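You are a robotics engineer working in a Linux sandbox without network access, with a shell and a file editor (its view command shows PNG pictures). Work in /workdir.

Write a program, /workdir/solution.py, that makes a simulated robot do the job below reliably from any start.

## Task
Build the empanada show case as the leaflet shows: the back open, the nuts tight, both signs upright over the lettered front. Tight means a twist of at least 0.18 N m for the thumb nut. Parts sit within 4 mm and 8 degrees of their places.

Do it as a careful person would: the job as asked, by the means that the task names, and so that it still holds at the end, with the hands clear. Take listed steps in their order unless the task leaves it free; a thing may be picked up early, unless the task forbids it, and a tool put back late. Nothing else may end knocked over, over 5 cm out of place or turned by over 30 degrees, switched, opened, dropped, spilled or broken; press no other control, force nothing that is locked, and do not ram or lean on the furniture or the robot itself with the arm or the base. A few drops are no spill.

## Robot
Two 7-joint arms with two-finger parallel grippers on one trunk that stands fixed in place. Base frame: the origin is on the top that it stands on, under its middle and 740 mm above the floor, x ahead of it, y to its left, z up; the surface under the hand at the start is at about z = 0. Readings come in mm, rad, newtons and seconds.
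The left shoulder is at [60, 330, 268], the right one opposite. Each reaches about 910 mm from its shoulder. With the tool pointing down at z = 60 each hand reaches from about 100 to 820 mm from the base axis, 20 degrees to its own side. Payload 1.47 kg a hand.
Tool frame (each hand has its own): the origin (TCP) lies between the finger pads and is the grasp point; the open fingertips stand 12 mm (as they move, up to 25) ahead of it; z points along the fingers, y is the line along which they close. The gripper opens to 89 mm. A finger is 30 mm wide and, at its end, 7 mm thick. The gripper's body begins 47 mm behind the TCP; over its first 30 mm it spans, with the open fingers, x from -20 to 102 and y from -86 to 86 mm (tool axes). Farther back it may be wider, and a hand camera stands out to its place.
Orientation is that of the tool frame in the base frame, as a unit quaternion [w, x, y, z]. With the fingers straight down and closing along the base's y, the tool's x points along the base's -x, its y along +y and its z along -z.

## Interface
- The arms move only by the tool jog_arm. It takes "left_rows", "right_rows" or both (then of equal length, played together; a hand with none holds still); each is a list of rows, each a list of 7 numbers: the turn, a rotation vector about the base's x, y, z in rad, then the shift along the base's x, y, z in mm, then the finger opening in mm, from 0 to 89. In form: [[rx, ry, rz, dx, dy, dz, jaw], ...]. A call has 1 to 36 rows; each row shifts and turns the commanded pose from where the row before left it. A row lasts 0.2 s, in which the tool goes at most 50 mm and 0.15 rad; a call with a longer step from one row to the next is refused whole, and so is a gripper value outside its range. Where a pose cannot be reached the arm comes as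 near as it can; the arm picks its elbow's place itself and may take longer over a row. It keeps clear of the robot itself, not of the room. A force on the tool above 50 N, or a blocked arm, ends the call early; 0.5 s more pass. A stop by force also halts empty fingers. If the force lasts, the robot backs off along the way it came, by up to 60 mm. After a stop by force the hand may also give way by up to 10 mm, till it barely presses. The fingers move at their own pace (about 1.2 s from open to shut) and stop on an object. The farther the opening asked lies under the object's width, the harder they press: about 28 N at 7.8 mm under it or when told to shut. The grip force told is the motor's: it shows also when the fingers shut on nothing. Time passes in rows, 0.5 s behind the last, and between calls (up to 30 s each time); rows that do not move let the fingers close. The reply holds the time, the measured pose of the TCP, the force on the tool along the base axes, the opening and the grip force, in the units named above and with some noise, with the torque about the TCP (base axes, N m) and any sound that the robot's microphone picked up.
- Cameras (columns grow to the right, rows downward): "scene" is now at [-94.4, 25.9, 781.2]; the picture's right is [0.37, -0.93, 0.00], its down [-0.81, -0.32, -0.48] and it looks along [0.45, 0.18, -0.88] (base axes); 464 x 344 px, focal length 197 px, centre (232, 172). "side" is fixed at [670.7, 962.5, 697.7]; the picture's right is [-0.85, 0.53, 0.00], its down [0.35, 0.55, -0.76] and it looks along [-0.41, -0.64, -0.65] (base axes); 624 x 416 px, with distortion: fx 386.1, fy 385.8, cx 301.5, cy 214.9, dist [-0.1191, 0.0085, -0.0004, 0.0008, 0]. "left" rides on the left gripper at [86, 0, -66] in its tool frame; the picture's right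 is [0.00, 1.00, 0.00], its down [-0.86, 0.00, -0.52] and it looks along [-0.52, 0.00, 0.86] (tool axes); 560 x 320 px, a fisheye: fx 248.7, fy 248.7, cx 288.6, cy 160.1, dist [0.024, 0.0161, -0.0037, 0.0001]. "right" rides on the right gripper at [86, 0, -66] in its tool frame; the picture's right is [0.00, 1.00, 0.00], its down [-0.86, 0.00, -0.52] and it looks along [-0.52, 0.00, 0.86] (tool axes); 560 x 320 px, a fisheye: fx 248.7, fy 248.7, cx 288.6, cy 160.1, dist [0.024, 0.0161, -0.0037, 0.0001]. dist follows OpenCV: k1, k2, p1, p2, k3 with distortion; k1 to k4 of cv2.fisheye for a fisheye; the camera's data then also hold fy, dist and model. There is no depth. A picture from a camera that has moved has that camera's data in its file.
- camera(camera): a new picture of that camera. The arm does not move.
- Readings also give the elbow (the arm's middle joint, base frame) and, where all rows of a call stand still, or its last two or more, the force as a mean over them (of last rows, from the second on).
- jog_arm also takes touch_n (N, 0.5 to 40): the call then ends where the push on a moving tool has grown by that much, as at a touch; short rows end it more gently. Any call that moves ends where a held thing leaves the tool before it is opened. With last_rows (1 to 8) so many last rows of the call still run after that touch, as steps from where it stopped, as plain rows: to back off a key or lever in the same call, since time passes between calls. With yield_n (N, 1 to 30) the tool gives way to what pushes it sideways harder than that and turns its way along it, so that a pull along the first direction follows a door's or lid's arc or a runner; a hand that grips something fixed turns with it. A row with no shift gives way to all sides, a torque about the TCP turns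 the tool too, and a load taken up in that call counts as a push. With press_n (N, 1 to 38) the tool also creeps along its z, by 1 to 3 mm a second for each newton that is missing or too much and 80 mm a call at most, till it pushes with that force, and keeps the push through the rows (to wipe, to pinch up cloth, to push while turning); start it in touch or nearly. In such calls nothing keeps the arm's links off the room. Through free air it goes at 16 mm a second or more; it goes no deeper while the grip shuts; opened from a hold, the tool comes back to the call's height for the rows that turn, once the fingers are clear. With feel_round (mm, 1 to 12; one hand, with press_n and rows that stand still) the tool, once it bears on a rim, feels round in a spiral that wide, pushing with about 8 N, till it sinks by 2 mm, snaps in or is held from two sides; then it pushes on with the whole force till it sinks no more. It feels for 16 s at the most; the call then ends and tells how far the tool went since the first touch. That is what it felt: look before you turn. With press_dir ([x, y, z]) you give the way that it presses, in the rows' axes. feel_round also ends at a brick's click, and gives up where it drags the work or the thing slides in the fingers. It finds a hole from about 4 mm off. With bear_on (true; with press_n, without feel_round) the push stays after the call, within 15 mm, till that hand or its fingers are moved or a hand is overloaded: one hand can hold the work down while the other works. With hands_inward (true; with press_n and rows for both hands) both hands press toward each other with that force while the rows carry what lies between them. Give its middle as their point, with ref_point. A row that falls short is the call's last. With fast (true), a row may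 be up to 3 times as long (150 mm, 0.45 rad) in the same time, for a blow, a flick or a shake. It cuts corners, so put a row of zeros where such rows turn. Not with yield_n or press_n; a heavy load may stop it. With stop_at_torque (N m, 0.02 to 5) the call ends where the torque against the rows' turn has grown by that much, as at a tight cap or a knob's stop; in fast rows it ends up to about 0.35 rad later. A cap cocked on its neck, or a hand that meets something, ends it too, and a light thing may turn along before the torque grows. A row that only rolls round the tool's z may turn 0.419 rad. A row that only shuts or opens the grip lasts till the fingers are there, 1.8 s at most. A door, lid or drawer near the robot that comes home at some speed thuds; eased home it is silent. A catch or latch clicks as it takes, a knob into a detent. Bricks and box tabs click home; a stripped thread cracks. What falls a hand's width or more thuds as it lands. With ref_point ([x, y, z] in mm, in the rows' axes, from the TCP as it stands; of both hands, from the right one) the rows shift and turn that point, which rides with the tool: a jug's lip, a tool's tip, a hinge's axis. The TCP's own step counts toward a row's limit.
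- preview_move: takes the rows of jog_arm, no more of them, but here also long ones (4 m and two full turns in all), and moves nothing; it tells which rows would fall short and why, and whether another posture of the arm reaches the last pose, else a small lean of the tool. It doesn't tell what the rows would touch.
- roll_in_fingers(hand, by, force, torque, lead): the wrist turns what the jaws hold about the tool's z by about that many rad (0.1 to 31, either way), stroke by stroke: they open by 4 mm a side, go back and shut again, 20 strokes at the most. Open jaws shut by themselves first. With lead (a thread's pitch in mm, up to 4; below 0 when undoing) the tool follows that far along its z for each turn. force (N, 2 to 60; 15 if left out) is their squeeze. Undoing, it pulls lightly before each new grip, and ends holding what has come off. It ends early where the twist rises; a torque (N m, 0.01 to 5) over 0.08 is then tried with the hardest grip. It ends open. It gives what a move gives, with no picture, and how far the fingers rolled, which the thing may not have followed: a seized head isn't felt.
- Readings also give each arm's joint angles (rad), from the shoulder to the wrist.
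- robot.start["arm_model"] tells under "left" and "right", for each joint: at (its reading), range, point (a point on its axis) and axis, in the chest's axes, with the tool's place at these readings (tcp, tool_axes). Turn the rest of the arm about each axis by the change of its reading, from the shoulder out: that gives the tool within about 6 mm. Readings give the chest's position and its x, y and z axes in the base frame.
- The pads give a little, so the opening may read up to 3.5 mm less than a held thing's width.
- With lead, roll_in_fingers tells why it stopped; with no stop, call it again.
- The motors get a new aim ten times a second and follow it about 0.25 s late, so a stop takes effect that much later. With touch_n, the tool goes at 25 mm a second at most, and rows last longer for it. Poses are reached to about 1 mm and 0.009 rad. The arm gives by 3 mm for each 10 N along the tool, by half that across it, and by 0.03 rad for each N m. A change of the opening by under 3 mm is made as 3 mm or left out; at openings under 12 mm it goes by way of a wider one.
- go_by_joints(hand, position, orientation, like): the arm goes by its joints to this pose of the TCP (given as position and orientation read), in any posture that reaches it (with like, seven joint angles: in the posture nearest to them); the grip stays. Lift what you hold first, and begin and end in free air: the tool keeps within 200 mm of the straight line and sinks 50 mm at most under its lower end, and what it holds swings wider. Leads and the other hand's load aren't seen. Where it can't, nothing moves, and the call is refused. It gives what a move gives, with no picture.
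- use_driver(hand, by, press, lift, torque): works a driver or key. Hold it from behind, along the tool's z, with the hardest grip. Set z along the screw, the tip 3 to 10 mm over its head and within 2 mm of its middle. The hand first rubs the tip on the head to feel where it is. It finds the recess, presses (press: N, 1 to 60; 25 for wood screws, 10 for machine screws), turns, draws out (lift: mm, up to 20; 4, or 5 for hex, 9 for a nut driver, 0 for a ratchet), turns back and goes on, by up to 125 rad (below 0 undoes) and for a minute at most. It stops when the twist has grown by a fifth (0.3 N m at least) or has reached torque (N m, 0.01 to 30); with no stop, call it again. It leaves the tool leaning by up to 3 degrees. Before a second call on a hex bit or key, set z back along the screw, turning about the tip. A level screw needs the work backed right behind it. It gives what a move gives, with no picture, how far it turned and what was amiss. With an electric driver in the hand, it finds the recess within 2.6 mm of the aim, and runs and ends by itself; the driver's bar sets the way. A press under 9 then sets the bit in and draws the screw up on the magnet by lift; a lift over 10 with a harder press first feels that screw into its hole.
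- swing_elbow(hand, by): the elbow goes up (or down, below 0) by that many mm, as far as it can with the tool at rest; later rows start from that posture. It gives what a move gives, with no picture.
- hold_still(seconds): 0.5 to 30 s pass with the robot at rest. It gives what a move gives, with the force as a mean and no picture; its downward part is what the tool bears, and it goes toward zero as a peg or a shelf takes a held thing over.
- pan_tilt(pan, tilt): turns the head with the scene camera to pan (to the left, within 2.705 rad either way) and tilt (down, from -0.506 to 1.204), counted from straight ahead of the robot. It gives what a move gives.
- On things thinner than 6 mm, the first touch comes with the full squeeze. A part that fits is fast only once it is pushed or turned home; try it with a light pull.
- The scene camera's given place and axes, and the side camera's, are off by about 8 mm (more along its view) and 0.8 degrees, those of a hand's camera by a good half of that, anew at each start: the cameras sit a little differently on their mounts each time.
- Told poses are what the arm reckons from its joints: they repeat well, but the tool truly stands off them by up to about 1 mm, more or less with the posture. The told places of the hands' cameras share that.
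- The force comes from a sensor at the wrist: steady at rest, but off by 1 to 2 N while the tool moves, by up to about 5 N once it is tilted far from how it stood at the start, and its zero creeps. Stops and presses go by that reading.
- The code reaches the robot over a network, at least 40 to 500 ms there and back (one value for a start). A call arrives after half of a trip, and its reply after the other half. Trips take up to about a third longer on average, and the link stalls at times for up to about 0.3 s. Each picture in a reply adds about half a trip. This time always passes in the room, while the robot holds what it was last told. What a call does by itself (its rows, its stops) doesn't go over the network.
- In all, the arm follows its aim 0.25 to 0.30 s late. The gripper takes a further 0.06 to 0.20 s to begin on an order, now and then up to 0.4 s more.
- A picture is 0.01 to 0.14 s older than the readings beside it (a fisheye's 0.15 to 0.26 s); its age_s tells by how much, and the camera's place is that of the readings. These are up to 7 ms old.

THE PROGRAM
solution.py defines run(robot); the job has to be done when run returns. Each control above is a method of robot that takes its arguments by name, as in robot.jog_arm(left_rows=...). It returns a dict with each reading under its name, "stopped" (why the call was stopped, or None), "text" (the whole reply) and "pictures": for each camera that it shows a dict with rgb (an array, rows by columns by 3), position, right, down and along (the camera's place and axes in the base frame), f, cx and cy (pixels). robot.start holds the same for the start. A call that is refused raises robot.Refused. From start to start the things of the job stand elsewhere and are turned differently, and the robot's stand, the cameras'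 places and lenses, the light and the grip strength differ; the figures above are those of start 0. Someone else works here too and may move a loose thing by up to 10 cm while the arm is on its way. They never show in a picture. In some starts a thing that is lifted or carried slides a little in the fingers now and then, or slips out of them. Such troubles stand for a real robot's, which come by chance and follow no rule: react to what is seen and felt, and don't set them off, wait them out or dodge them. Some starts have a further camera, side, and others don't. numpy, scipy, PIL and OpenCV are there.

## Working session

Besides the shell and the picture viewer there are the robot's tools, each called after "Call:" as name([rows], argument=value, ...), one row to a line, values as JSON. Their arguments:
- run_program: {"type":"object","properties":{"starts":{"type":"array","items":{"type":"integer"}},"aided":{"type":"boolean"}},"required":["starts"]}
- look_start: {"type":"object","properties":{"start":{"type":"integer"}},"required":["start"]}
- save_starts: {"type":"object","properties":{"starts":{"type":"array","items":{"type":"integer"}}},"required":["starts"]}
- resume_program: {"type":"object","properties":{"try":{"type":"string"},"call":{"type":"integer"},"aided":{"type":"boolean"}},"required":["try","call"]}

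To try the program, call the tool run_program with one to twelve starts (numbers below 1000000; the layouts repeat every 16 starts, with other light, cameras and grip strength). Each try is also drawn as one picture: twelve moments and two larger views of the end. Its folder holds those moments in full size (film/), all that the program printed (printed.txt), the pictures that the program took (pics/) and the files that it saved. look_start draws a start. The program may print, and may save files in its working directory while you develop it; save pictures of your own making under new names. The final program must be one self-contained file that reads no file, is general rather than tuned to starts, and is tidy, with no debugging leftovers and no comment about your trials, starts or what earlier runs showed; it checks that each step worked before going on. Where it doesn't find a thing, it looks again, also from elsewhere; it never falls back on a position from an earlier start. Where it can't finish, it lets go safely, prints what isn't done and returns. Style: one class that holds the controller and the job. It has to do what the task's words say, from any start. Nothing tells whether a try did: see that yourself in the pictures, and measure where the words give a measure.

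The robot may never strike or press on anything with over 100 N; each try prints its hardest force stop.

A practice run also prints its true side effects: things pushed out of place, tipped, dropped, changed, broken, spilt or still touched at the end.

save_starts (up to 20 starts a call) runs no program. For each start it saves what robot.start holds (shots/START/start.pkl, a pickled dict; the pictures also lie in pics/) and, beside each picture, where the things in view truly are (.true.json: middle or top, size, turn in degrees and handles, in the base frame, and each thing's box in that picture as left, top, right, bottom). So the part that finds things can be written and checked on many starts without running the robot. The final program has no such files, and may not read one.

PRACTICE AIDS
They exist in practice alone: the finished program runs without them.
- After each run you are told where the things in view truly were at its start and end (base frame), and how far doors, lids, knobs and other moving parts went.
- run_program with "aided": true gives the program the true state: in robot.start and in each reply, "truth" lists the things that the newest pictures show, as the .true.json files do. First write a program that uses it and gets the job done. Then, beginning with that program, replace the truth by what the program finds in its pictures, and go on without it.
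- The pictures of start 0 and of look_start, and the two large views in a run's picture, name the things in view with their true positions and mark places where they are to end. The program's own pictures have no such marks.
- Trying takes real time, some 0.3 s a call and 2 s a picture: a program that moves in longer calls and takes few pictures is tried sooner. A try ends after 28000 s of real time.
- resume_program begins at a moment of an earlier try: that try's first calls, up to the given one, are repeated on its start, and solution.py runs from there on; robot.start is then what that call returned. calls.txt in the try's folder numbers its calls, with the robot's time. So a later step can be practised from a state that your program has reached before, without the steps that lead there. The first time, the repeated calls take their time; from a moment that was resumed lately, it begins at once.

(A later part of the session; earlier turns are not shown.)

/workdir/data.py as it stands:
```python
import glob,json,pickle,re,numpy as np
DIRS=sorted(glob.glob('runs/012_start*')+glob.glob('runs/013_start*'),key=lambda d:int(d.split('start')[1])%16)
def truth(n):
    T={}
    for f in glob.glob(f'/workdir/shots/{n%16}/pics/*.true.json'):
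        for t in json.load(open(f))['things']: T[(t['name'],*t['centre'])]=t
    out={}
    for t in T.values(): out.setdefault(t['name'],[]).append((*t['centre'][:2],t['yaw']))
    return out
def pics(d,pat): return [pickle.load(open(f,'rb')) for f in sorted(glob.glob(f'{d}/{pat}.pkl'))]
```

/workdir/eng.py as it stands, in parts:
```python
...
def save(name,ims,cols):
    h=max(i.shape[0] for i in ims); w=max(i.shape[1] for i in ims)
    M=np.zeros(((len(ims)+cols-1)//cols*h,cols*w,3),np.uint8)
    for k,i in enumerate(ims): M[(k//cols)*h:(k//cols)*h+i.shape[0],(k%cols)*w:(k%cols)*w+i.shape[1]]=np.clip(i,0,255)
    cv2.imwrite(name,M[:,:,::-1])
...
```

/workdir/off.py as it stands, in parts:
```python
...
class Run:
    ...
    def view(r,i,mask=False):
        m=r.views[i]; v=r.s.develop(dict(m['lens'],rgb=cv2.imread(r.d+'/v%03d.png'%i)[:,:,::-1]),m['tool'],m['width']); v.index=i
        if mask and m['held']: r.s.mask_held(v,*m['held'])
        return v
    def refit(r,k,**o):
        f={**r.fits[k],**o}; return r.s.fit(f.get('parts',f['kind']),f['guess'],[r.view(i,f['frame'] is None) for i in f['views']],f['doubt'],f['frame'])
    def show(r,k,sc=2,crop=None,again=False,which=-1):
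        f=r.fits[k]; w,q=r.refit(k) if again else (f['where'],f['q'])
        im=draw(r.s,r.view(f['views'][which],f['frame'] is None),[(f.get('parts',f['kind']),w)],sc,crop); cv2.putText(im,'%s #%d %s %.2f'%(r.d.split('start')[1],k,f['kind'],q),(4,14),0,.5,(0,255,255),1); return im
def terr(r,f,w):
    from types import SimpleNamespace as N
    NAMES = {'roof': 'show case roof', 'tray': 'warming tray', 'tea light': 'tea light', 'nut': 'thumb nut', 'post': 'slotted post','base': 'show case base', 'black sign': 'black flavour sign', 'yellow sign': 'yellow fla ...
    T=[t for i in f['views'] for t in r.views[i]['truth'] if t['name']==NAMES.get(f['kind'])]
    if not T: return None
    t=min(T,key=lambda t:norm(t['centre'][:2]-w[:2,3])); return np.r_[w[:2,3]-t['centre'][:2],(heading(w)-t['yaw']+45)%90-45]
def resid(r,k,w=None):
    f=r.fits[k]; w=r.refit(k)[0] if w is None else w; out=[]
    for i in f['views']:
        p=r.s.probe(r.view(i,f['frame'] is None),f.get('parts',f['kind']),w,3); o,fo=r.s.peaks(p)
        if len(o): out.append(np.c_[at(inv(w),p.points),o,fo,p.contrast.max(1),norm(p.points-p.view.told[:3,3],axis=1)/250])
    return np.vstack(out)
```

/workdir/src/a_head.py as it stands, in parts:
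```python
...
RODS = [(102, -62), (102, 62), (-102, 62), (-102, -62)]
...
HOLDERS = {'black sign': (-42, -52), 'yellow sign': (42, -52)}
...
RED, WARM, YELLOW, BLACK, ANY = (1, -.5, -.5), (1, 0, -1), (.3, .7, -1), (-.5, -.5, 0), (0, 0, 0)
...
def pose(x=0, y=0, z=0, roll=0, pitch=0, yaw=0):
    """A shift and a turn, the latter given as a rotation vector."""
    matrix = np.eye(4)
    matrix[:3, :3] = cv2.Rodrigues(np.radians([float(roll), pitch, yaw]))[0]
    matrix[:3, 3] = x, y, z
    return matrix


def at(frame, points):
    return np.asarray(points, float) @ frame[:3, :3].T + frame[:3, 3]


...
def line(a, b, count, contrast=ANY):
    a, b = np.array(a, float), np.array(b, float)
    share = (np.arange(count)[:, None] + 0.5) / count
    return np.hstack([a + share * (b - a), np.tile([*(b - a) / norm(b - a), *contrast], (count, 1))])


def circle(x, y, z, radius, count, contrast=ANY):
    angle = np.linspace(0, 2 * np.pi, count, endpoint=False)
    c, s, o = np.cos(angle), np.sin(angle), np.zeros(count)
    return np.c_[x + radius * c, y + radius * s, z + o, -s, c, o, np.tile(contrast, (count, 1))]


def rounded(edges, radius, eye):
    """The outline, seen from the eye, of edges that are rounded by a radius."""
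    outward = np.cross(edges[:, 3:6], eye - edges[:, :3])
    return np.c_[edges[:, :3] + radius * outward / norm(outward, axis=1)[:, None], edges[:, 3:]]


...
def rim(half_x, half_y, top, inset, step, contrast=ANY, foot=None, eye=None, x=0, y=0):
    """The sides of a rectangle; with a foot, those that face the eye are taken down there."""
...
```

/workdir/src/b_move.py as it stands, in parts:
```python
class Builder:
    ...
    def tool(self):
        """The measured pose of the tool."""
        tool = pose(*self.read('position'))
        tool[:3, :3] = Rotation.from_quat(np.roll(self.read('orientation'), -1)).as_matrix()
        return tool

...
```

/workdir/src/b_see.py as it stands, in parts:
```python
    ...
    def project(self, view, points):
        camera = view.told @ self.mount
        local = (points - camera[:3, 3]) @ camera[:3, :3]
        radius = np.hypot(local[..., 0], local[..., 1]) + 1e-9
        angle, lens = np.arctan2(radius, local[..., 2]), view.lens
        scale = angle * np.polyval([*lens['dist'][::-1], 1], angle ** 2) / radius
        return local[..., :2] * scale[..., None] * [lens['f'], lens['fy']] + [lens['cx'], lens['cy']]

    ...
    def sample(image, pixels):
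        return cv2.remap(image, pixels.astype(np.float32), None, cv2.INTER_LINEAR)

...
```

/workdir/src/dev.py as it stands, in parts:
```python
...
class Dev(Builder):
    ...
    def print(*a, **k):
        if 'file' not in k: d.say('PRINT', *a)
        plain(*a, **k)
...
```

View /workdir/v/a.png

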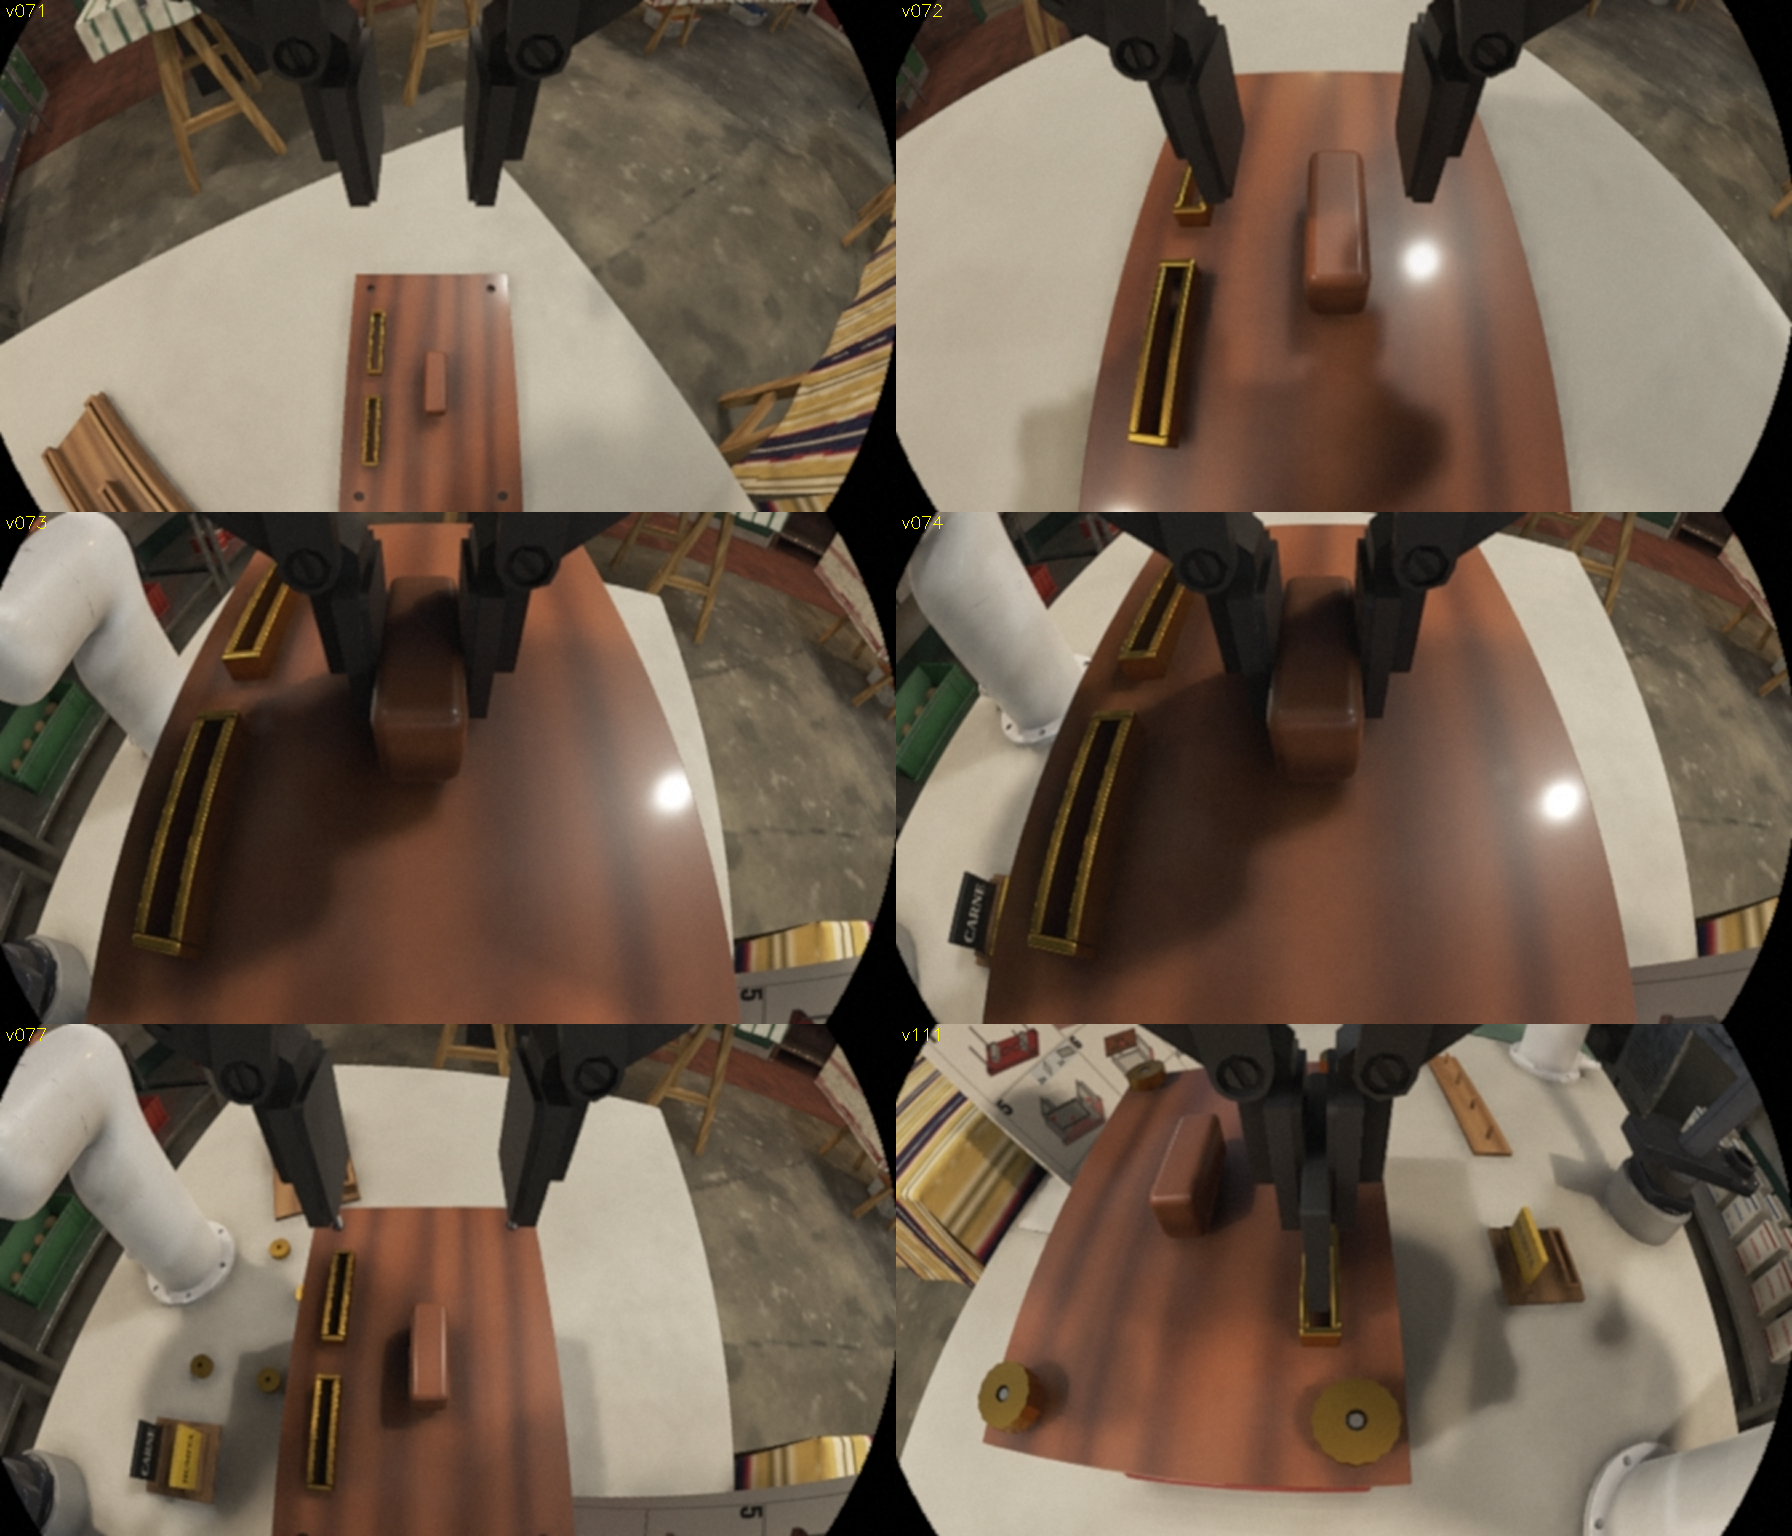

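```bash
cd /workdir; cat > t.py <<'E'
from off import *
r=Run('016_start36'); s=r.s
def plan(v,T,z,x0,x1,y0,y1,sc=8):
    X,Y=np.meshgrid(np.arange(x0,x1,1/sc),np.arange(y1,y0,-1/sc))
    P=at(T,np.dstack([X,Y,np.full(X.shape,z)]))
    im=np.clip(s.sample(v.rgb,s.project(v,P))*1.3,0,255).astype(np.uint8)
    for x in range(int(np.ceil(x0/10))*10,x1,10):
        cv2.line(im,(int((x-x0)*sc),0),(int((x-x0)*sc),8),(0,255,255),1); cv2.putText(im,str(x),(int((x-x0)*sc)-8,20),0,.4,(0,255,255),1)
    for y in range(int(np.ceil(y0/5))*5,y1,5):
        cv2.line(im,(0,int((y1-y)*sc)),(8,int((y1-y)*sc)),(0,255,255),1); cv2.putText(im,str(y),(10,int((y1-y)*sc)+4),0,.4,(0,255,255),1)
    return im
T=r.fits[150]['where']
ims=[]
for z in (17,20):
  for i in (71,72):
    ims.append(plan(r.view(i),T,z,-85,85,-68,-38))
for i in (71,72): ims.append(plan(r.view(i),T,34,-85,85,-15,18))
save('v/a.png',ims,1)
E
python3 t.py
```

```text
(no output)
```

View /workdir/v/a.png

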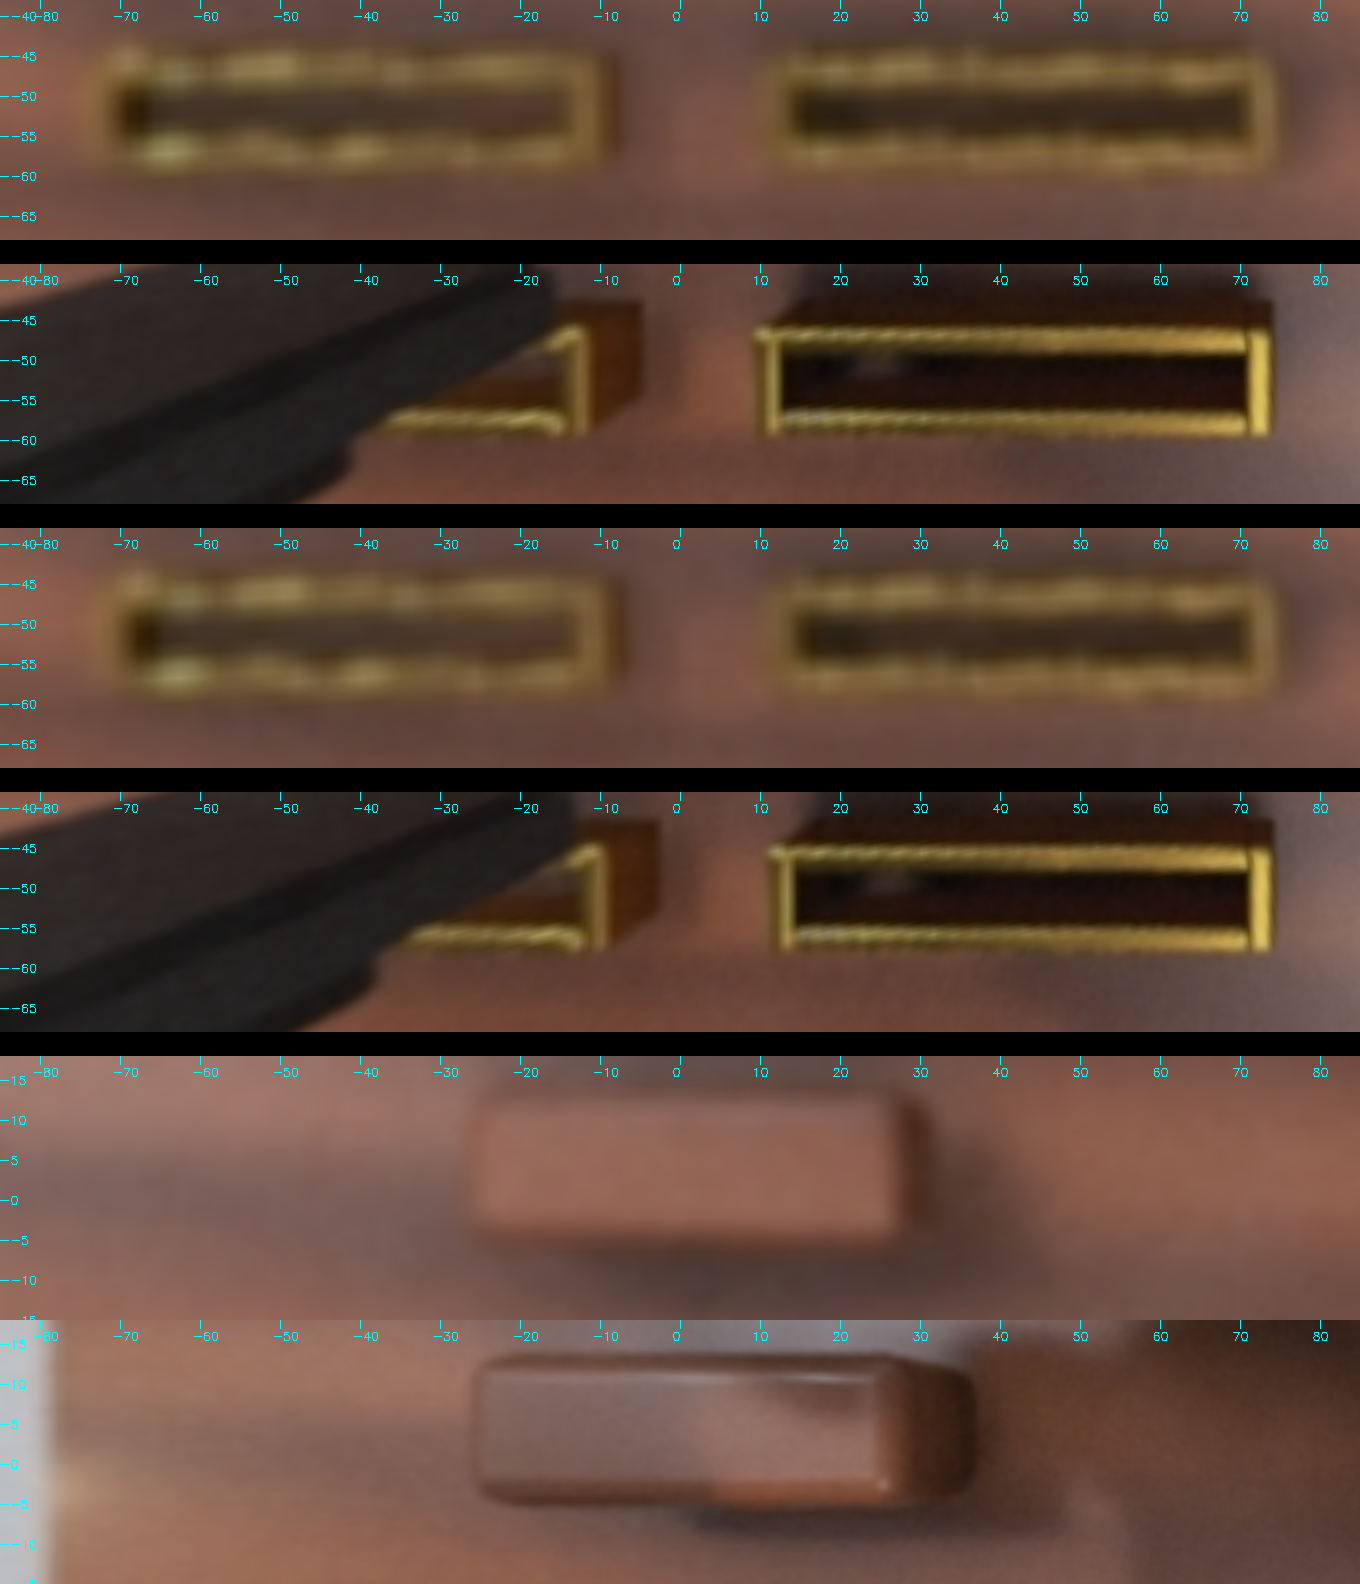

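```bash
cd /workdir; cat > t.py <<'E'
from off import *
import off
R=[Run('016_start%d'%n) for n in (33,34,36,37,38,43)]
old=off.outline
P=dict(t=8,h=19,iw=3.6,il=28.8,ow=6.5,ol=31.8,r=0.5,holes=True)
def outline2(kind,eye):
    if kind!='roof': return old(kind,eye)
    t,h,r=P['t'],P['h'],P['r']
    return np.vstack([rounded(rim(120-r,80-r,t-r,4,5,WARM,r,eye),r,eye)]+[circle(x,y,t,4.2,8) for x,y in RODS]
       +[rim(P['il'],P['iw'],h,1.5,3,BLACK,x=x,y=y) for x,y in HOLDERS.values()])
off.outline=outline2
for t,h in ((8,18),(8,19),(8,20),(7,19),(9,19)):
    P.update(t=t,h=h); rows=[]
    for r in R:
        for k,f in enumerate(r.fits):
            if f['kind']=='roof' and len(f['views'])==1 and f['frame'] is None and f['guess'][2,3]<50:
                w,q=r.refit(k); rows.append(np.r_[r.views[f['views'][0]]['tool'][2,3],q,terr(r,f,w)])
    rows=np.array(rows); lo=rows[:,0]<150
    print(t,h,'high q %.2f'%rows[~lo,1].mean(),np.sqrt((rows[~lo,2:]**2).mean(0)),'low q %.2f'%rows[lo,1].mean(),np.sqrt((rows[lo,2:]**2).mean(0)))
P.update(t=8,h=19)
for lowv in (0,1):
  E=[]
  for r in R:
    for k,f in enumerate(r.fits):
        if f['kind']=='roof' and len(f['views'])==1 and f['frame'] is None and f['guess'][2,3]<50 and (r.views[f['views'][0]]['tool'][2,3]<150)==lowv: E.append(resid(r,k))
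  E=np.vstack(E); E=E[E[:,4]>0]; mm=E[:,3]*E[:,6]
  for name,m in (('plate y+',E[:,1]>78),('plate y-',E[:,1]<-78),('plate x',abs(E[:,0])>118),('holes',(abs(abs(E[:,0])-102)<5)&(abs(abs(E[:,1])-62)<5)),
     ('hold back',(E[:,2]>15)&(E[:,1]>-48.5)),('hold front',(E[:,2]>15)&(E[:,1]<-55.5)),('hold out',(E[:,2]>15)&(abs(E[:,0])>70.7)),('hold in',(E[:,2]>15)&(abs(E[:,0])<13.3))):
    if m.any(): print(lowv,name,m.sum(),'%.2f +- %.2f'%(np.median(mm[m]),mm[m].std()))
E
python3 t.py
```

```text
8 18 high q 0.98 [0.73 1.56 0.23] low q 0.82 [23.99  8.62  1.12]
8 19 high q 0.98 [0.74 1.61 0.23] low q 0.83 [23.81  8.77  1.04]
8 20 high q 0.98 [0.74 1.65 0.23] low q 0.80 [24.09  8.57  1.  ]
7 19 high q 0.98 [0.79 1.4  0.23] low q 0.65 [23.74  8.69  1.  ]
9 19 high q 0.98 [0.7  1.81 0.23] low q 0.76 [24.23  8.65  1.  ]
0 plate y+ 399 0.25 +- 0.26
0 plate y- 413 0.01 +- 0.19
0 plate x 372 0.22 +- 0.28
0 holes 288 0.08 +- 1.01
0 hold back 324 0.07 +- 0.26
0 hold front 324 0.46 +- 0.40
0 hold out 36 0.27 +- 0.40
0 hold in 36 0.21 +- 0.39
1 plate y+ 252 -0.05 +- 0.23
1 plate y- 245 -0.14 +- 0.15
1 plate x 136 0.04 +- 0.17
1 holes 68 -0.47 +- 0.22
1 hold back 146 -0.09 +- 0.40
1 hold front 152 0.06 +- 0.15
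1 hold out 16 -0.26 +- 0.24
1 hold in 32 -0.24 +- 0.57
```

```bash
cd /workdir; for n in 33 34 36 37 38 43; do echo $n; ./lg runs/016_start$n/log.txt | sed -n '/===== tray/,/===== post/p' | grep -E "fit#.* tray|truth in hand|PRINT|feel" | cut -c1-170; done
```

```text
33
 168.8 fit#55 tray v21 q0.93 [358.7 -122. ] d [0.4 -0.2 -0.4] vs truth [-2.3 -1. ] 0.4 z0 tilt 0
 172.1 fit#56 tray v22 q0.88 [359.9 -122.4] d [-0.3 -1.2 -0. ] vs truth [-1.1 -1.4] 0.3 z0 tilt 0
 184.6 truth in hand [1.8 0. 6.8] tilt 1
 184.6 fit#57 tray v23 q0.88 [406. 193.1] d [1.3] HELD 
 187.7 truth in hand [2.2 -0. -0.2] tilt 1
 187.7 fit#58 tray v24 q0.86 [406.1 193.7] d [-6.] HELD 
 197.9 fit#60 tray v25 q0.98 [404.8 192.7] d [-0.1 -1.5 -0.6] vs truth [-2.2 -2.3] -0.9 z53 tilt 0
34
 231.7 fit#98 tray v30 q0.98 [374.3 -148. ] d [0.4 0.1 -0.4] vs truth [-0.7 -1. ] -0.5 z0 tilt 0
 235.2 fit#99 tray v31 q0.95 [374.2 -147.7] d [0.3 -0.1 0.2] vs truth [-0.8 -0.7] -0.3 z0 tilt 0
 250.8 truth in hand [-0.3 -0.3 1.2] tilt 0
 250.8 fit#100 tray v32 q0.69 [390.3 234.3] d [-4.3] HELD 
 253.9 truth in hand [-0.3 0.4 -1. ] tilt 0
 253.9 fit#101 tray v33 q0.83 [390.6 234.2] d [-6.4] HELD 
 263.6 fit#103 tray v34 q0.99 [389.9 234.3] d [0.2 -0.4 -0.1] vs truth [-1.1 1.3] -0.4 z53 tilt 0
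36
 165.0 fit#55 tray v21 q0.70 [365. -112.9] d [4.3 -1.4 -0.6] vs truth [1. 3.1] -0.8 z0 tilt 0
 168.4 fit#56 tray v22 q0.90 [363.5 -114.1] d [-1.4 1.3 0.6] vs truth [-0.5 1.9] -0.2 z0 tilt 0
 181.6 truth in hand [3. 0.2 1. ] tilt 0
 181.6 fit#57 tray v23 q0.75 [387.7 212.1] d [-4.2] HELD 
 184.7 truth in hand [3.3 -0. -1.4] tilt 0
 184.7 fit#58 tray v24 q0.92 [387.4 212.2] d [-6.6] HELD 
 189.0 truth in hand [3. 0.5 -0.7] tilt 0
 189.0 fit#59 tray v25 q0.75 [387.9 212. ] d [-6.] HELD 
 193.4 truth in hand [3.3 0.4 -1. ] tilt 3
 193.4 fit#60 tray v26 q0.76 [387.8 212.3] d [-8.3] HELD 
 193.4 PRINT tray: the tray would not go home
 198.2 truth in hand [3.4 -0.1 1.4] tilt 2
 198.2 fit#61 tray v27 q0.41 [387.3 212.3] d [-5.4] HELD 
 201.3 truth in hand [3.5 0.7 1.1] tilt 2
 201.3 fit#62 tray v28 q0.51 [387.1 212.6] d [-6.1] HELD 
 207.1 truth in hand [3.3 0.3 1.4] tilt 3
 207.1 fit#63 tray v29 q0.75 [387.7 212.3] d [-6.8] HELD 
 207.1 PRINT tray: the tray would not go home
 213.5 truth in hand [3. 0.3 2.4] tilt 3
 213.5 fit#64 tray v30 q0.56 [363.6 -114.1] d [-2.3] HELD 
 284.0 fit#105 tray v38 q0.85 [363.5 -118.3] d [-0.1 -1.4 -0.5] vs truth [0.5 -1.3] -0.5 z0 tilt 0
 287.4 fit#106 tray v39 q0.94 [362.1 -117.3] d [0.8 1.5 0.5] vs truth [-0.9 -0.3] -0.0 z0 tilt 0
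 300.0 truth in hand [0.9 -0.1 0.5] tilt 0
 300.0 fit#107 tray v40 q0.87 [387.7 212.9] d [-5.] HELD 
 303.8 truth in hand [0.4 -0.1 -0.2] tilt 0
 303.8 fit#108 tray v41 q0.76 [387.8 211.4] d [-6.2] HELD 
 314.1 fit#110 tray v42 q0.98 [387.1 209.9] d [2. -0.8 0.1] vs truth [-0.9 -1.1] 0.2 z53 tilt 0
37
 167.7 fit#55 tray v21 q0.88 [421.3 -125.5] d [-0.5 -0.3 -0.1] vs truth [0.3 -0.5] -0.4 z0 tilt 0
 171.3 fit#56 tray v22 q0.85 [421.8 -125.6] d [-0.1 -0.5 0.3] vs truth [0.8 -0.6] -0.1 z0 tilt 0
 184.0 truth in hand [-0. -0.2 1.1] tilt 0
 184.0 fit#57 tray v23 q0.85 [413.2 204. ] d [-5.7] HELD 
 187.2 truth in hand [-0.1 -0.1 0.8] tilt 0
 187.2 fit#58 tray v24 q0.81 [413.1 204.1] d [-6.6] HELD 
 198.0 fit#60 tray v25 q0.98 [411.9 203.4] d [0.8 -1.4 -0.5] vs truth [-1.1 -0.6] -0.7 z53 tilt 0
38
 180.2 fit#55 tray v21 q0.88 [294.1 -138.3] d [-0.9 -1.2 -0.4] vs truth [3.1 -1.3] -0.2 z0 tilt 0
 184.9 fit#56 tray v22 q0.98 [291.4 -136.6] d [1.4 2.8 0. ] vs truth [0.4 0.4] -0.2 z0 tilt 0
 200.6 truth in hand [0.9 0.4 0.6] tilt 0
 200.6 fit#57 tray v23 q0.75 [378.3 226. ] d [-5.3] HELD 
 204.3 truth in hand [0.4 0.5 0.1] tilt 0
 204.3 fit#58 tray v24 q0.87 [378.4 226.5] d [-5.1] HELD 
 216.4 fit#60 tray v25 q0.93 [378.6 225.1] d [0.3 0.6 0.1] vs truth [1.6 -0.9] -0.3 z53 tilt 0
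43
 244.8 fit#99 tray v30 q0.60 [341.1 -78.8] d [2.8 1.7 -0.2] vs truth [-0.9 3.2] -0.5 z0 tilt 0
 249.5 fit#100 tray v31 q0.90 [341.1 -80.8] d [-2. -0.4 0.2] vs truth [-0.9 1.2] -0.4 z0 tilt 0
 264.8 truth in hand [0.9 0.1 2.4] tilt 0
 264.8 fit#101 tray v32 q0.90 [358.1 228.8] d [-3.8] HELD 
 268.4 truth in hand [0.5 0.8 -0.1] tilt 0
 268.4 fit#102 tray v33 q0.87 [357.8 229.4] d [-6.1] HELD 
 280.2 fit#104 tray v34 q0.99 [356.4 228.5] d [1.6 -1.3 0.1] vs truth [-1.6 -0.5] -0.3 z53 tilt 0
```

```bash
cd /workdir; for n in 33 34 36 37 38 43; do echo $n; ./lg runs/016_start$n/log.txt | sed -n '/===== roof/,/===== nut/p' | grep -E "fit#.* roof|PRINT|feel" | grep -v HELD| cut -c1-170; done; cat > t.py <<'E'
from off import *
r=Run('016_start36'); s=r.s
def plan(v,T,z,x0,x1,y0,y1,sc=5):
    X,Y=np.meshgrid(np.arange(x0,x1,1/sc),np.arange(y1,y0,-1/sc))
    P=at(T,np.dstack([X,Y,np.full(X.shape,z)]))
    im=np.clip(s.sample(v.rgb,s.project(v,P))*1.3,0,255).astype(np.uint8)
    for x in range(int(np.ceil(x0/10))*10,x1,10):
        cv2.line(im,(int((x-x0)*sc),0),(int((x-x0)*sc),8),(0,255,255),1); cv2.putText(im,str(x),(int((x-x0)*sc)-8,20),0,.4,(0,255,255),1)
    for y in range(int(np.ceil(y0/10))*10,y1,10):
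        cv2.line(im,(0,int((y1-y)*sc)),(8,int((y1-y)*sc)),(0,255,255),1); cv2.putText(im,str(y),(10,int((y1-y)*sc)+4),0,.4,(0,255,255),1)
    cv2.rectangle(im,(int((-75-x0)*sc),int((y1-42.5)*sc)),(int((75-x0)*sc),int((y1+42.5)*sc)),(0,255,0),1)
    return im
t=[t for t in r.views[22]['truth'] if 'tray' in t['name']][0]; print(t)
T=pose(*t['centre'][:2],yaw=t['yaw'])
ims=[plan(r.view(i),T,20,-88,88,-52,52) for i in (21,22)]
ims+=[r.show(k,1.6) for k in (55,56,57,58)]
save('v/a.png',ims,2)
E
python3 t.py
```

```text
33
 512.8 fit#100 roof v54 q0.97 [448.1 515.2] d [-0.3 0.2 -0.1] vs truth [0.1 -0.8] 0.1 z0 tilt 0
 516.1 fit#101 roof v55 q0.58 [447.8 517.5] d [-1.7 -1.5 0.6] vs truth [-0.2 1.5] 0.7 z0 tilt 0
 543.6 3 {'press_n': 8,'feel_round': 3} [409.1 193.4 187. ] case[-0.3 2.3] tw-67 w 20.0 F [-0.5 0.8 -1.1] T [-0.01,-0.07,0.05] the left tool went since the first touch: [
 546.0 PRINT roof: the roof would not go home
 563.8 3 {'press_n': 8,'feel_round': 3} [407.6 195.7 196. ] case[-2.7 0.9] tw-68 w 20.0 F [-0.3 -0.2 -1.6] T [0.17,-0.08,0.07] the left tool went since the first touch: [
 567.3 PRINT roof: the roof would not go home
 645.5 fit#153 roof v75 q0.97 [445.5 518.7] d [0. 0.5 -0.1] vs truth [0.5 -1.3] -0.2 z0 tilt 0
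 648.8 fit#154 roof v76 q0.50 [444.7 520.5] d [-1.1 -1.6 0.5] vs truth [-0.3 0.5] 0.3 z0 tilt 0
 675.1 3 {'press_n': 8,'feel_round': 3} [408.7 195.7 196.5] case[-2.6 2.5] tw-68 w 20.0 F [0.6 -0.4 -1.2] T [0.16,-0.02,0.01] the left tool went since the first touch: [1
 678.6 PRINT roof: the roof would not go home
 697.2 3 {'press_n': 8,'feel_round': 3} [410.2 194.8 182.2] case[-1.7 4. ] tw-67 w 20.0 F [0.7 -0.4 -2. ] T [0.04,0.05,-0.01] the left tool went since the first touch: [2
 703.6 fit#165 roof v86 q0.85 [406. 193.6] d [-0.1 -0. -0.1] vs truth [-1. -0.4] -0.5 z147 tilt 0
34
36
 628.1 fit#150 roof v71 q0.96 [501.2 510.7] d [0.3 0.1 -0. ] vs truth [0.2 0.7] 0.1 z0 tilt 0
 632.2 fit#151 roof v72 q0.55 [501.9 514.6] d [-3.8 -1.3 0.5] vs truth [0.9 4.6] 0.7 z0 tilt 0
 662.0 3 {'press_n': 8,'feel_round': 3} [390.1 217. 182.3] case[-4.1 3.2] tw-61 w 20.0 F [-0.5 0. -2. ] T [0.0,-0.09,0.0] the left tool went since the first touch: [1.2,4
 669.1 fit#157 roof v77 q0.75 [386.1 213.7] d [-0. 0. -0.] vs truth [-0.9 2.7] 0.2 z147 tilt 0
37
 803.3 fit#258 roof v92 q0.98 [449.5 522.8] d [0.5 -0.3 -0. ] vs truth [0.5 0.8] -0.1 z0 tilt 0
 806.7 fit#259 roof v93 q0.01 [457.4 525.5] d [0.1 8.4 -1.6] vs truth [-72.6 25.5] -3.7 z0 tilt 0
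 806.7 PRINT roof: the roof is not where it was
 867.0 fit#299 roof v101 q0.99 [530.5 500.5] d [0.6 -0.5 0. ] vs truth [0.5 0.5] -0.2 z0 tilt 0
 871.2 fit#300 roof v102 q0.57 [529.9 499.9] d [0.3 -0.8 -0.3] vs truth [-0.1 -0.1] -0.5 z0 tilt 0
 900.5 3 {'press_n': 8,'feel_round': 3} [416.6 203.4 182.9] case[0.7 3.4] tw106 w 19.9 F [-0.5 -0.1 -2.3] T [0.01,-0.06,0.01] the left tool went since the first touch: [2
 907.1 fit#306 roof v107 q0.90 [413.2 202.6] d [1.1 0. -0.1] vs truth [0.2 -0.4] -0.3 z147 tilt 0
38
 883.5 fit#258 roof v91 q0.99 [423.5 542.7] d [0.7 -1. 0. ] vs truth [0.5 0.7] 0.5 z0 tilt 0
 887.6 fit#259 roof v92 q0.56 [423.5 541.9] d [0.8 -0.3 0.2] vs truth [0.5 -0.1] 0.7 z0 tilt 0
 915.8 PRINT roof: the roof would not go home
 935.2 PRINT roof: the roof would not go home
1017.2 fit#308 roof v109 q0.98 [420.8 541.2] d [1.1 -0.6 0. ] vs truth [0.8 1.2] -0.2 z0 tilt 0
1021.2 fit#309 roof v110 q0.59 [420.3 539.1] d [1.8 -1.1 -0.2] vs truth [0.3 -0.9] -0.5 z0 tilt 0
1050.5 PRINT roof: the roof would not go home
1069.7 PRINT roof: the roof would not go home
1150.7 fit#358 roof v127 q0.98 [417.3 539.9] d [0.8 -0.7 0. ] vs truth [1.3 0.9] -0.2 z0 tilt 0
1155.5 fit#359 roof v128 q0.63 [417.6 536.2] d [3.5 -1. -0.2] vs truth [1.6 -2.8] -0.4 z0 tilt 0
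1187.8 3 {'press_n': 8,'feel_round': 3} [379.8 224.7 182.8] case[1.6 2.3] tw117 w 20.0 F [-0.3 0.1 -1.1] T [0.03,0.0,0.04] the left tool went since the first touch: [1.4,
1195.3 fit#365 roof v133 q0.72 [377.5 224.6] d [0.6 0. 0. ] vs truth [1.5 -1.4] -0.4 z147 tilt 0
43
1050.8 fit#413 roof v117 q0.98 [457.3 509.1] d [0.9 -0.3 -0.1] vs truth [-1.7 2.1] 0.2 z0 tilt 0
1054.7 fit#414 roof v118 q0.50 [458.2 506.9] d [2.2 1.1 0.9] vs truth [-0.8 -0.1] 1.0 z0 tilt 0
1089.7 3 {'press_n': 8,'feel_round': 3} [361.6 230.2 182.1] case[0.5 5.2] tw110 w 19.9 F [0.7 -0.4 -2.3] T [0.07,0.09,-0.03] the left tool went since the first touch: [5.
1097.0 fit#420 roof v123 q0.93 [357.9 229.8] d [0.9 0. 0. ] vs truth [-0.1 -0.2] -0.1 z145 tilt 1
{'name': 'warming tray', 'centre': [364.0, -116.0, 10.0], 'size': [150.0, 85.0, 20.0], 'yaw': -96.0, 'tilt': 0, 'foot_top_z': [0.0, 20.0]}
```

View /workdir/v/a.png

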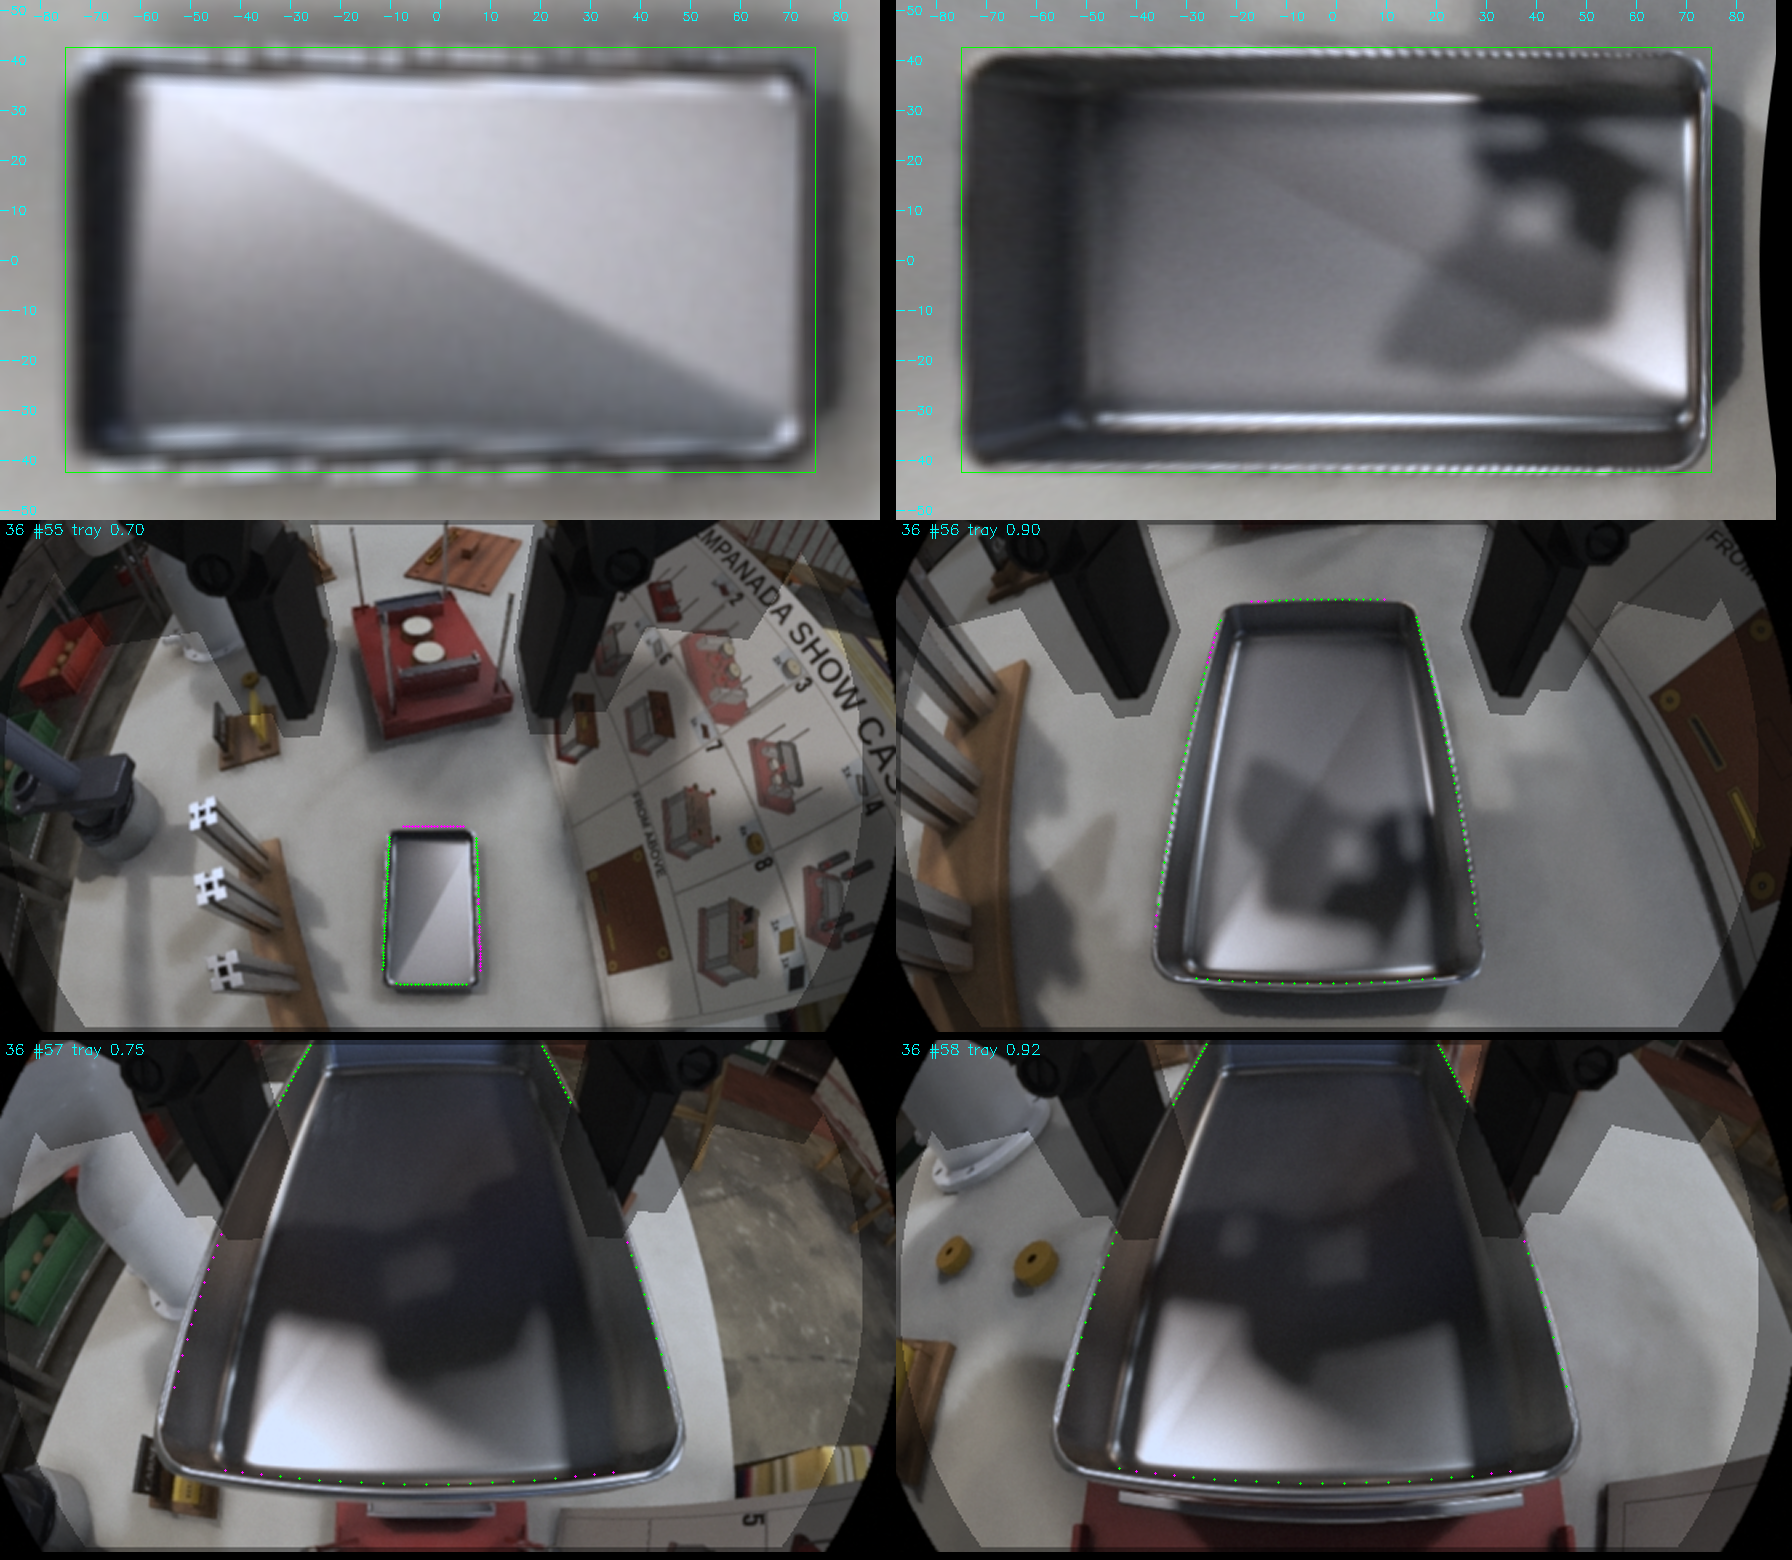

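```bash
cd /workdir; cat > t.py <<'E'
from off import *
import off
R=[]
for d in sorted(glob.glob('runs/01[456]*')):
    try: R.append(Run(d[5:]))
    except Exception as e: print(d,e)
old=off.outline
P=dict(x=73.7,y=41.2,z=20,near=0)
def outline2(kind,eye):
    if kind!='tray': return old(kind,eye)
    e=rim(P['x'],P['y'],P['z'],8,3,BLACK)
    inward=np.cross([0,0,1],e[:,3:6]); a=((eye-e[:,:3])*inward).sum(1)/eye[2]
    return e[a>0.05]
for name,fn,p in (('old',old,{}),('a',outline2,dict(x=73.7,y=41.2,z=20)),('b',outline2,dict(x=73,y=40.5,z=20)),('c',outline2,dict(x=73.5,y=41,z=19.3))):
    off.outline=fn; P.update(p); rows=[]; held=[]
    for r in R:
        for k,f in enumerate(r.fits):
            if f['kind']=='tray' and f['guess'][2,3]<50 and f['frame'] is None:
                w,q=r.refit(k); e=terr(r,f,w)
                if e is None or norm(e[:2])>15: continue
                v=r.views[f['views'][0]]
                rows.append(np.r_[v['tool'][2,3] if len(f['views'])==1 else 999,q,e[:2]@v['tool'][:2,:2],e[2]])
            if f['kind']=='tray' and f['frame'] is not None:
                w,q=r.refit(k); v=r.views[f['views'][0]]; t=[t for t in v['truth'] if 'tray' in t['name']]
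                if t and t[0]['tilt']<2: held.append([q,at(w,[0,0,10])[2]-t[0]['centre'][2]])
    rows=np.array(rows); held=np.array(held)
    for n,m in (('survey',rows[:,0]>900),('high',(rows[:,0]>200)&(rows[:,0]<900)),('low',rows[:,0]<200)):
        print(name,n,m.sum(),'q',rows[m,1].mean().round(2),rows[m,1].min().round(2),'mean',rows[m,2:].mean(0),'sd',rows[m,2:].std(0),'max',abs(rows[m,2:]).max(0))
    print(name,'held',len(held),held.mean(0),held.std(0),abs(held).max(0))
E
python3 t.py
```

```text
old survey 30 q 0.84 0.77 mean [ 0.17  0.44 -0.03] sd [0.88 0.61 0.33] max [2.42 1.41 0.72]
old high 13 q 0.85 0.6 mean [-0.4  -0.49 -0.15] sd [1.34 1.26 0.45] max [3.15 3.2  0.83]
old low 13 q 0.92 0.8 mean [-0.52  0.3  -0.12] sd [1.21 0.62 0.23] max [2.72 1.16 0.42]
old held 22 [0.83 0.08] [0.08 0.8 ] [0.98 2.36]
a survey 30 q 0.97 0.9 mean [ 0.17 -1.33 -0.12] sd [0.8  0.87 0.3 ] max [2.34 2.68 0.67]
a high 13 q 0.97 0.94 mean [ 0.16 -0.26 -0.12] sd [0.39 1.02 0.3 ] max [0.87 2.19 0.51]
a low 13 q 0.9 0.72 mean [-0.54  0.12 -0.17] sd [0.95 0.64 0.31] max [2.36 1.59 0.53]
a held 22 [0.76 0.29] [0.16 1.18] [0.98 3.26]
b survey 30 q 0.97 0.87 mean [ 0.1  -1.01 -0.14] sd [0.74 0.8  0.28] max [2.19 2.33 0.65]
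b high 13 q 1.0 0.97 mean [-0.54 -0.24 -0.13] sd [0.4 1.  0.3] max [1.08 2.1  0.55]
b low 13 q 0.87 0.78 mean [-1.24  0.16 -0.08] sd [0.94 0.81 0.42] max [3.04 1.44 0.76]
b held 22 [0.79 1.44] [0.12 1.07] [0.98 4.35]
c survey 30 q 0.97 0.9 mean [ 0.13 -0.99 -0.13] sd [0.77 0.8  0.28] max [2.23 2.38 0.62]
c high 13 q 1.0 1.0 mean [-0.34 -0.26 -0.14] sd [0.4  1.02 0.29] max [0.88 2.16 0.54]
c low 13 q 0.95 0.9 mean [-1.79  0.19 -0.13] sd [0.93 0.76 0.32] max [3.63 1.52 0.54]
c held 22 [0.78 1.31] [0.14 1.09] [0.96 4.26]
```

```bash
cd /workdir; cat > t.py <<'E'
from off import *
R=[Run(d[5:]) for d in sorted(glob.glob('runs/01[456]*'))]
def plan(s,v,T,z,x0,x1,y0,y1,sc=8):
    X,Y=np.meshgrid(np.arange(x0,x1,1/sc),np.arange(y1,y0,-1/sc))
    P=at(T,np.dstack([X,Y,np.full(X.shape,z)]))
    im=np.clip(s.sample(v.rgb,s.project(v,P))*1.3,0,255).astype(np.uint8)
    for x in (70,75,80): cv2.line(im,(int((x-x0)*sc),0),(int((x-x0)*sc),18),(0,255,255),1)
    return im
lo=[];he=[]
for r in R:
    for k,f in enumerate(r.fits):
        if f['kind']=='tray' and len(f['views'])==1:
            v=r.view(f['views'][0])
            if f['frame'] is None and v.tool[2,3]<200:
                T=f['where']; T=T@pose(yaw=180*(T[:3,0]@v.tool[:3,0]<0)); lo.append(plan(r.s,v,T,20,64,84,-5,48))
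                g=[g for g in r.fits[k:k+2] if g['kind']=='tray' and g['frame'] is not None]
                if g:
                    v=r.view(g[0]['views'][0]); T=g[0]['where']; T=T@pose(yaw=180*(T[:3,0]@v.tool[:3,0]<0)); he.append(plan(r.s,v,T,20,64,84,-5,48))
                else: he.append(lo[-1]*0)
save('v/a.png',lo[:11]+he[:11],11)
E
python3 t.py
```

```text
(no output)
```

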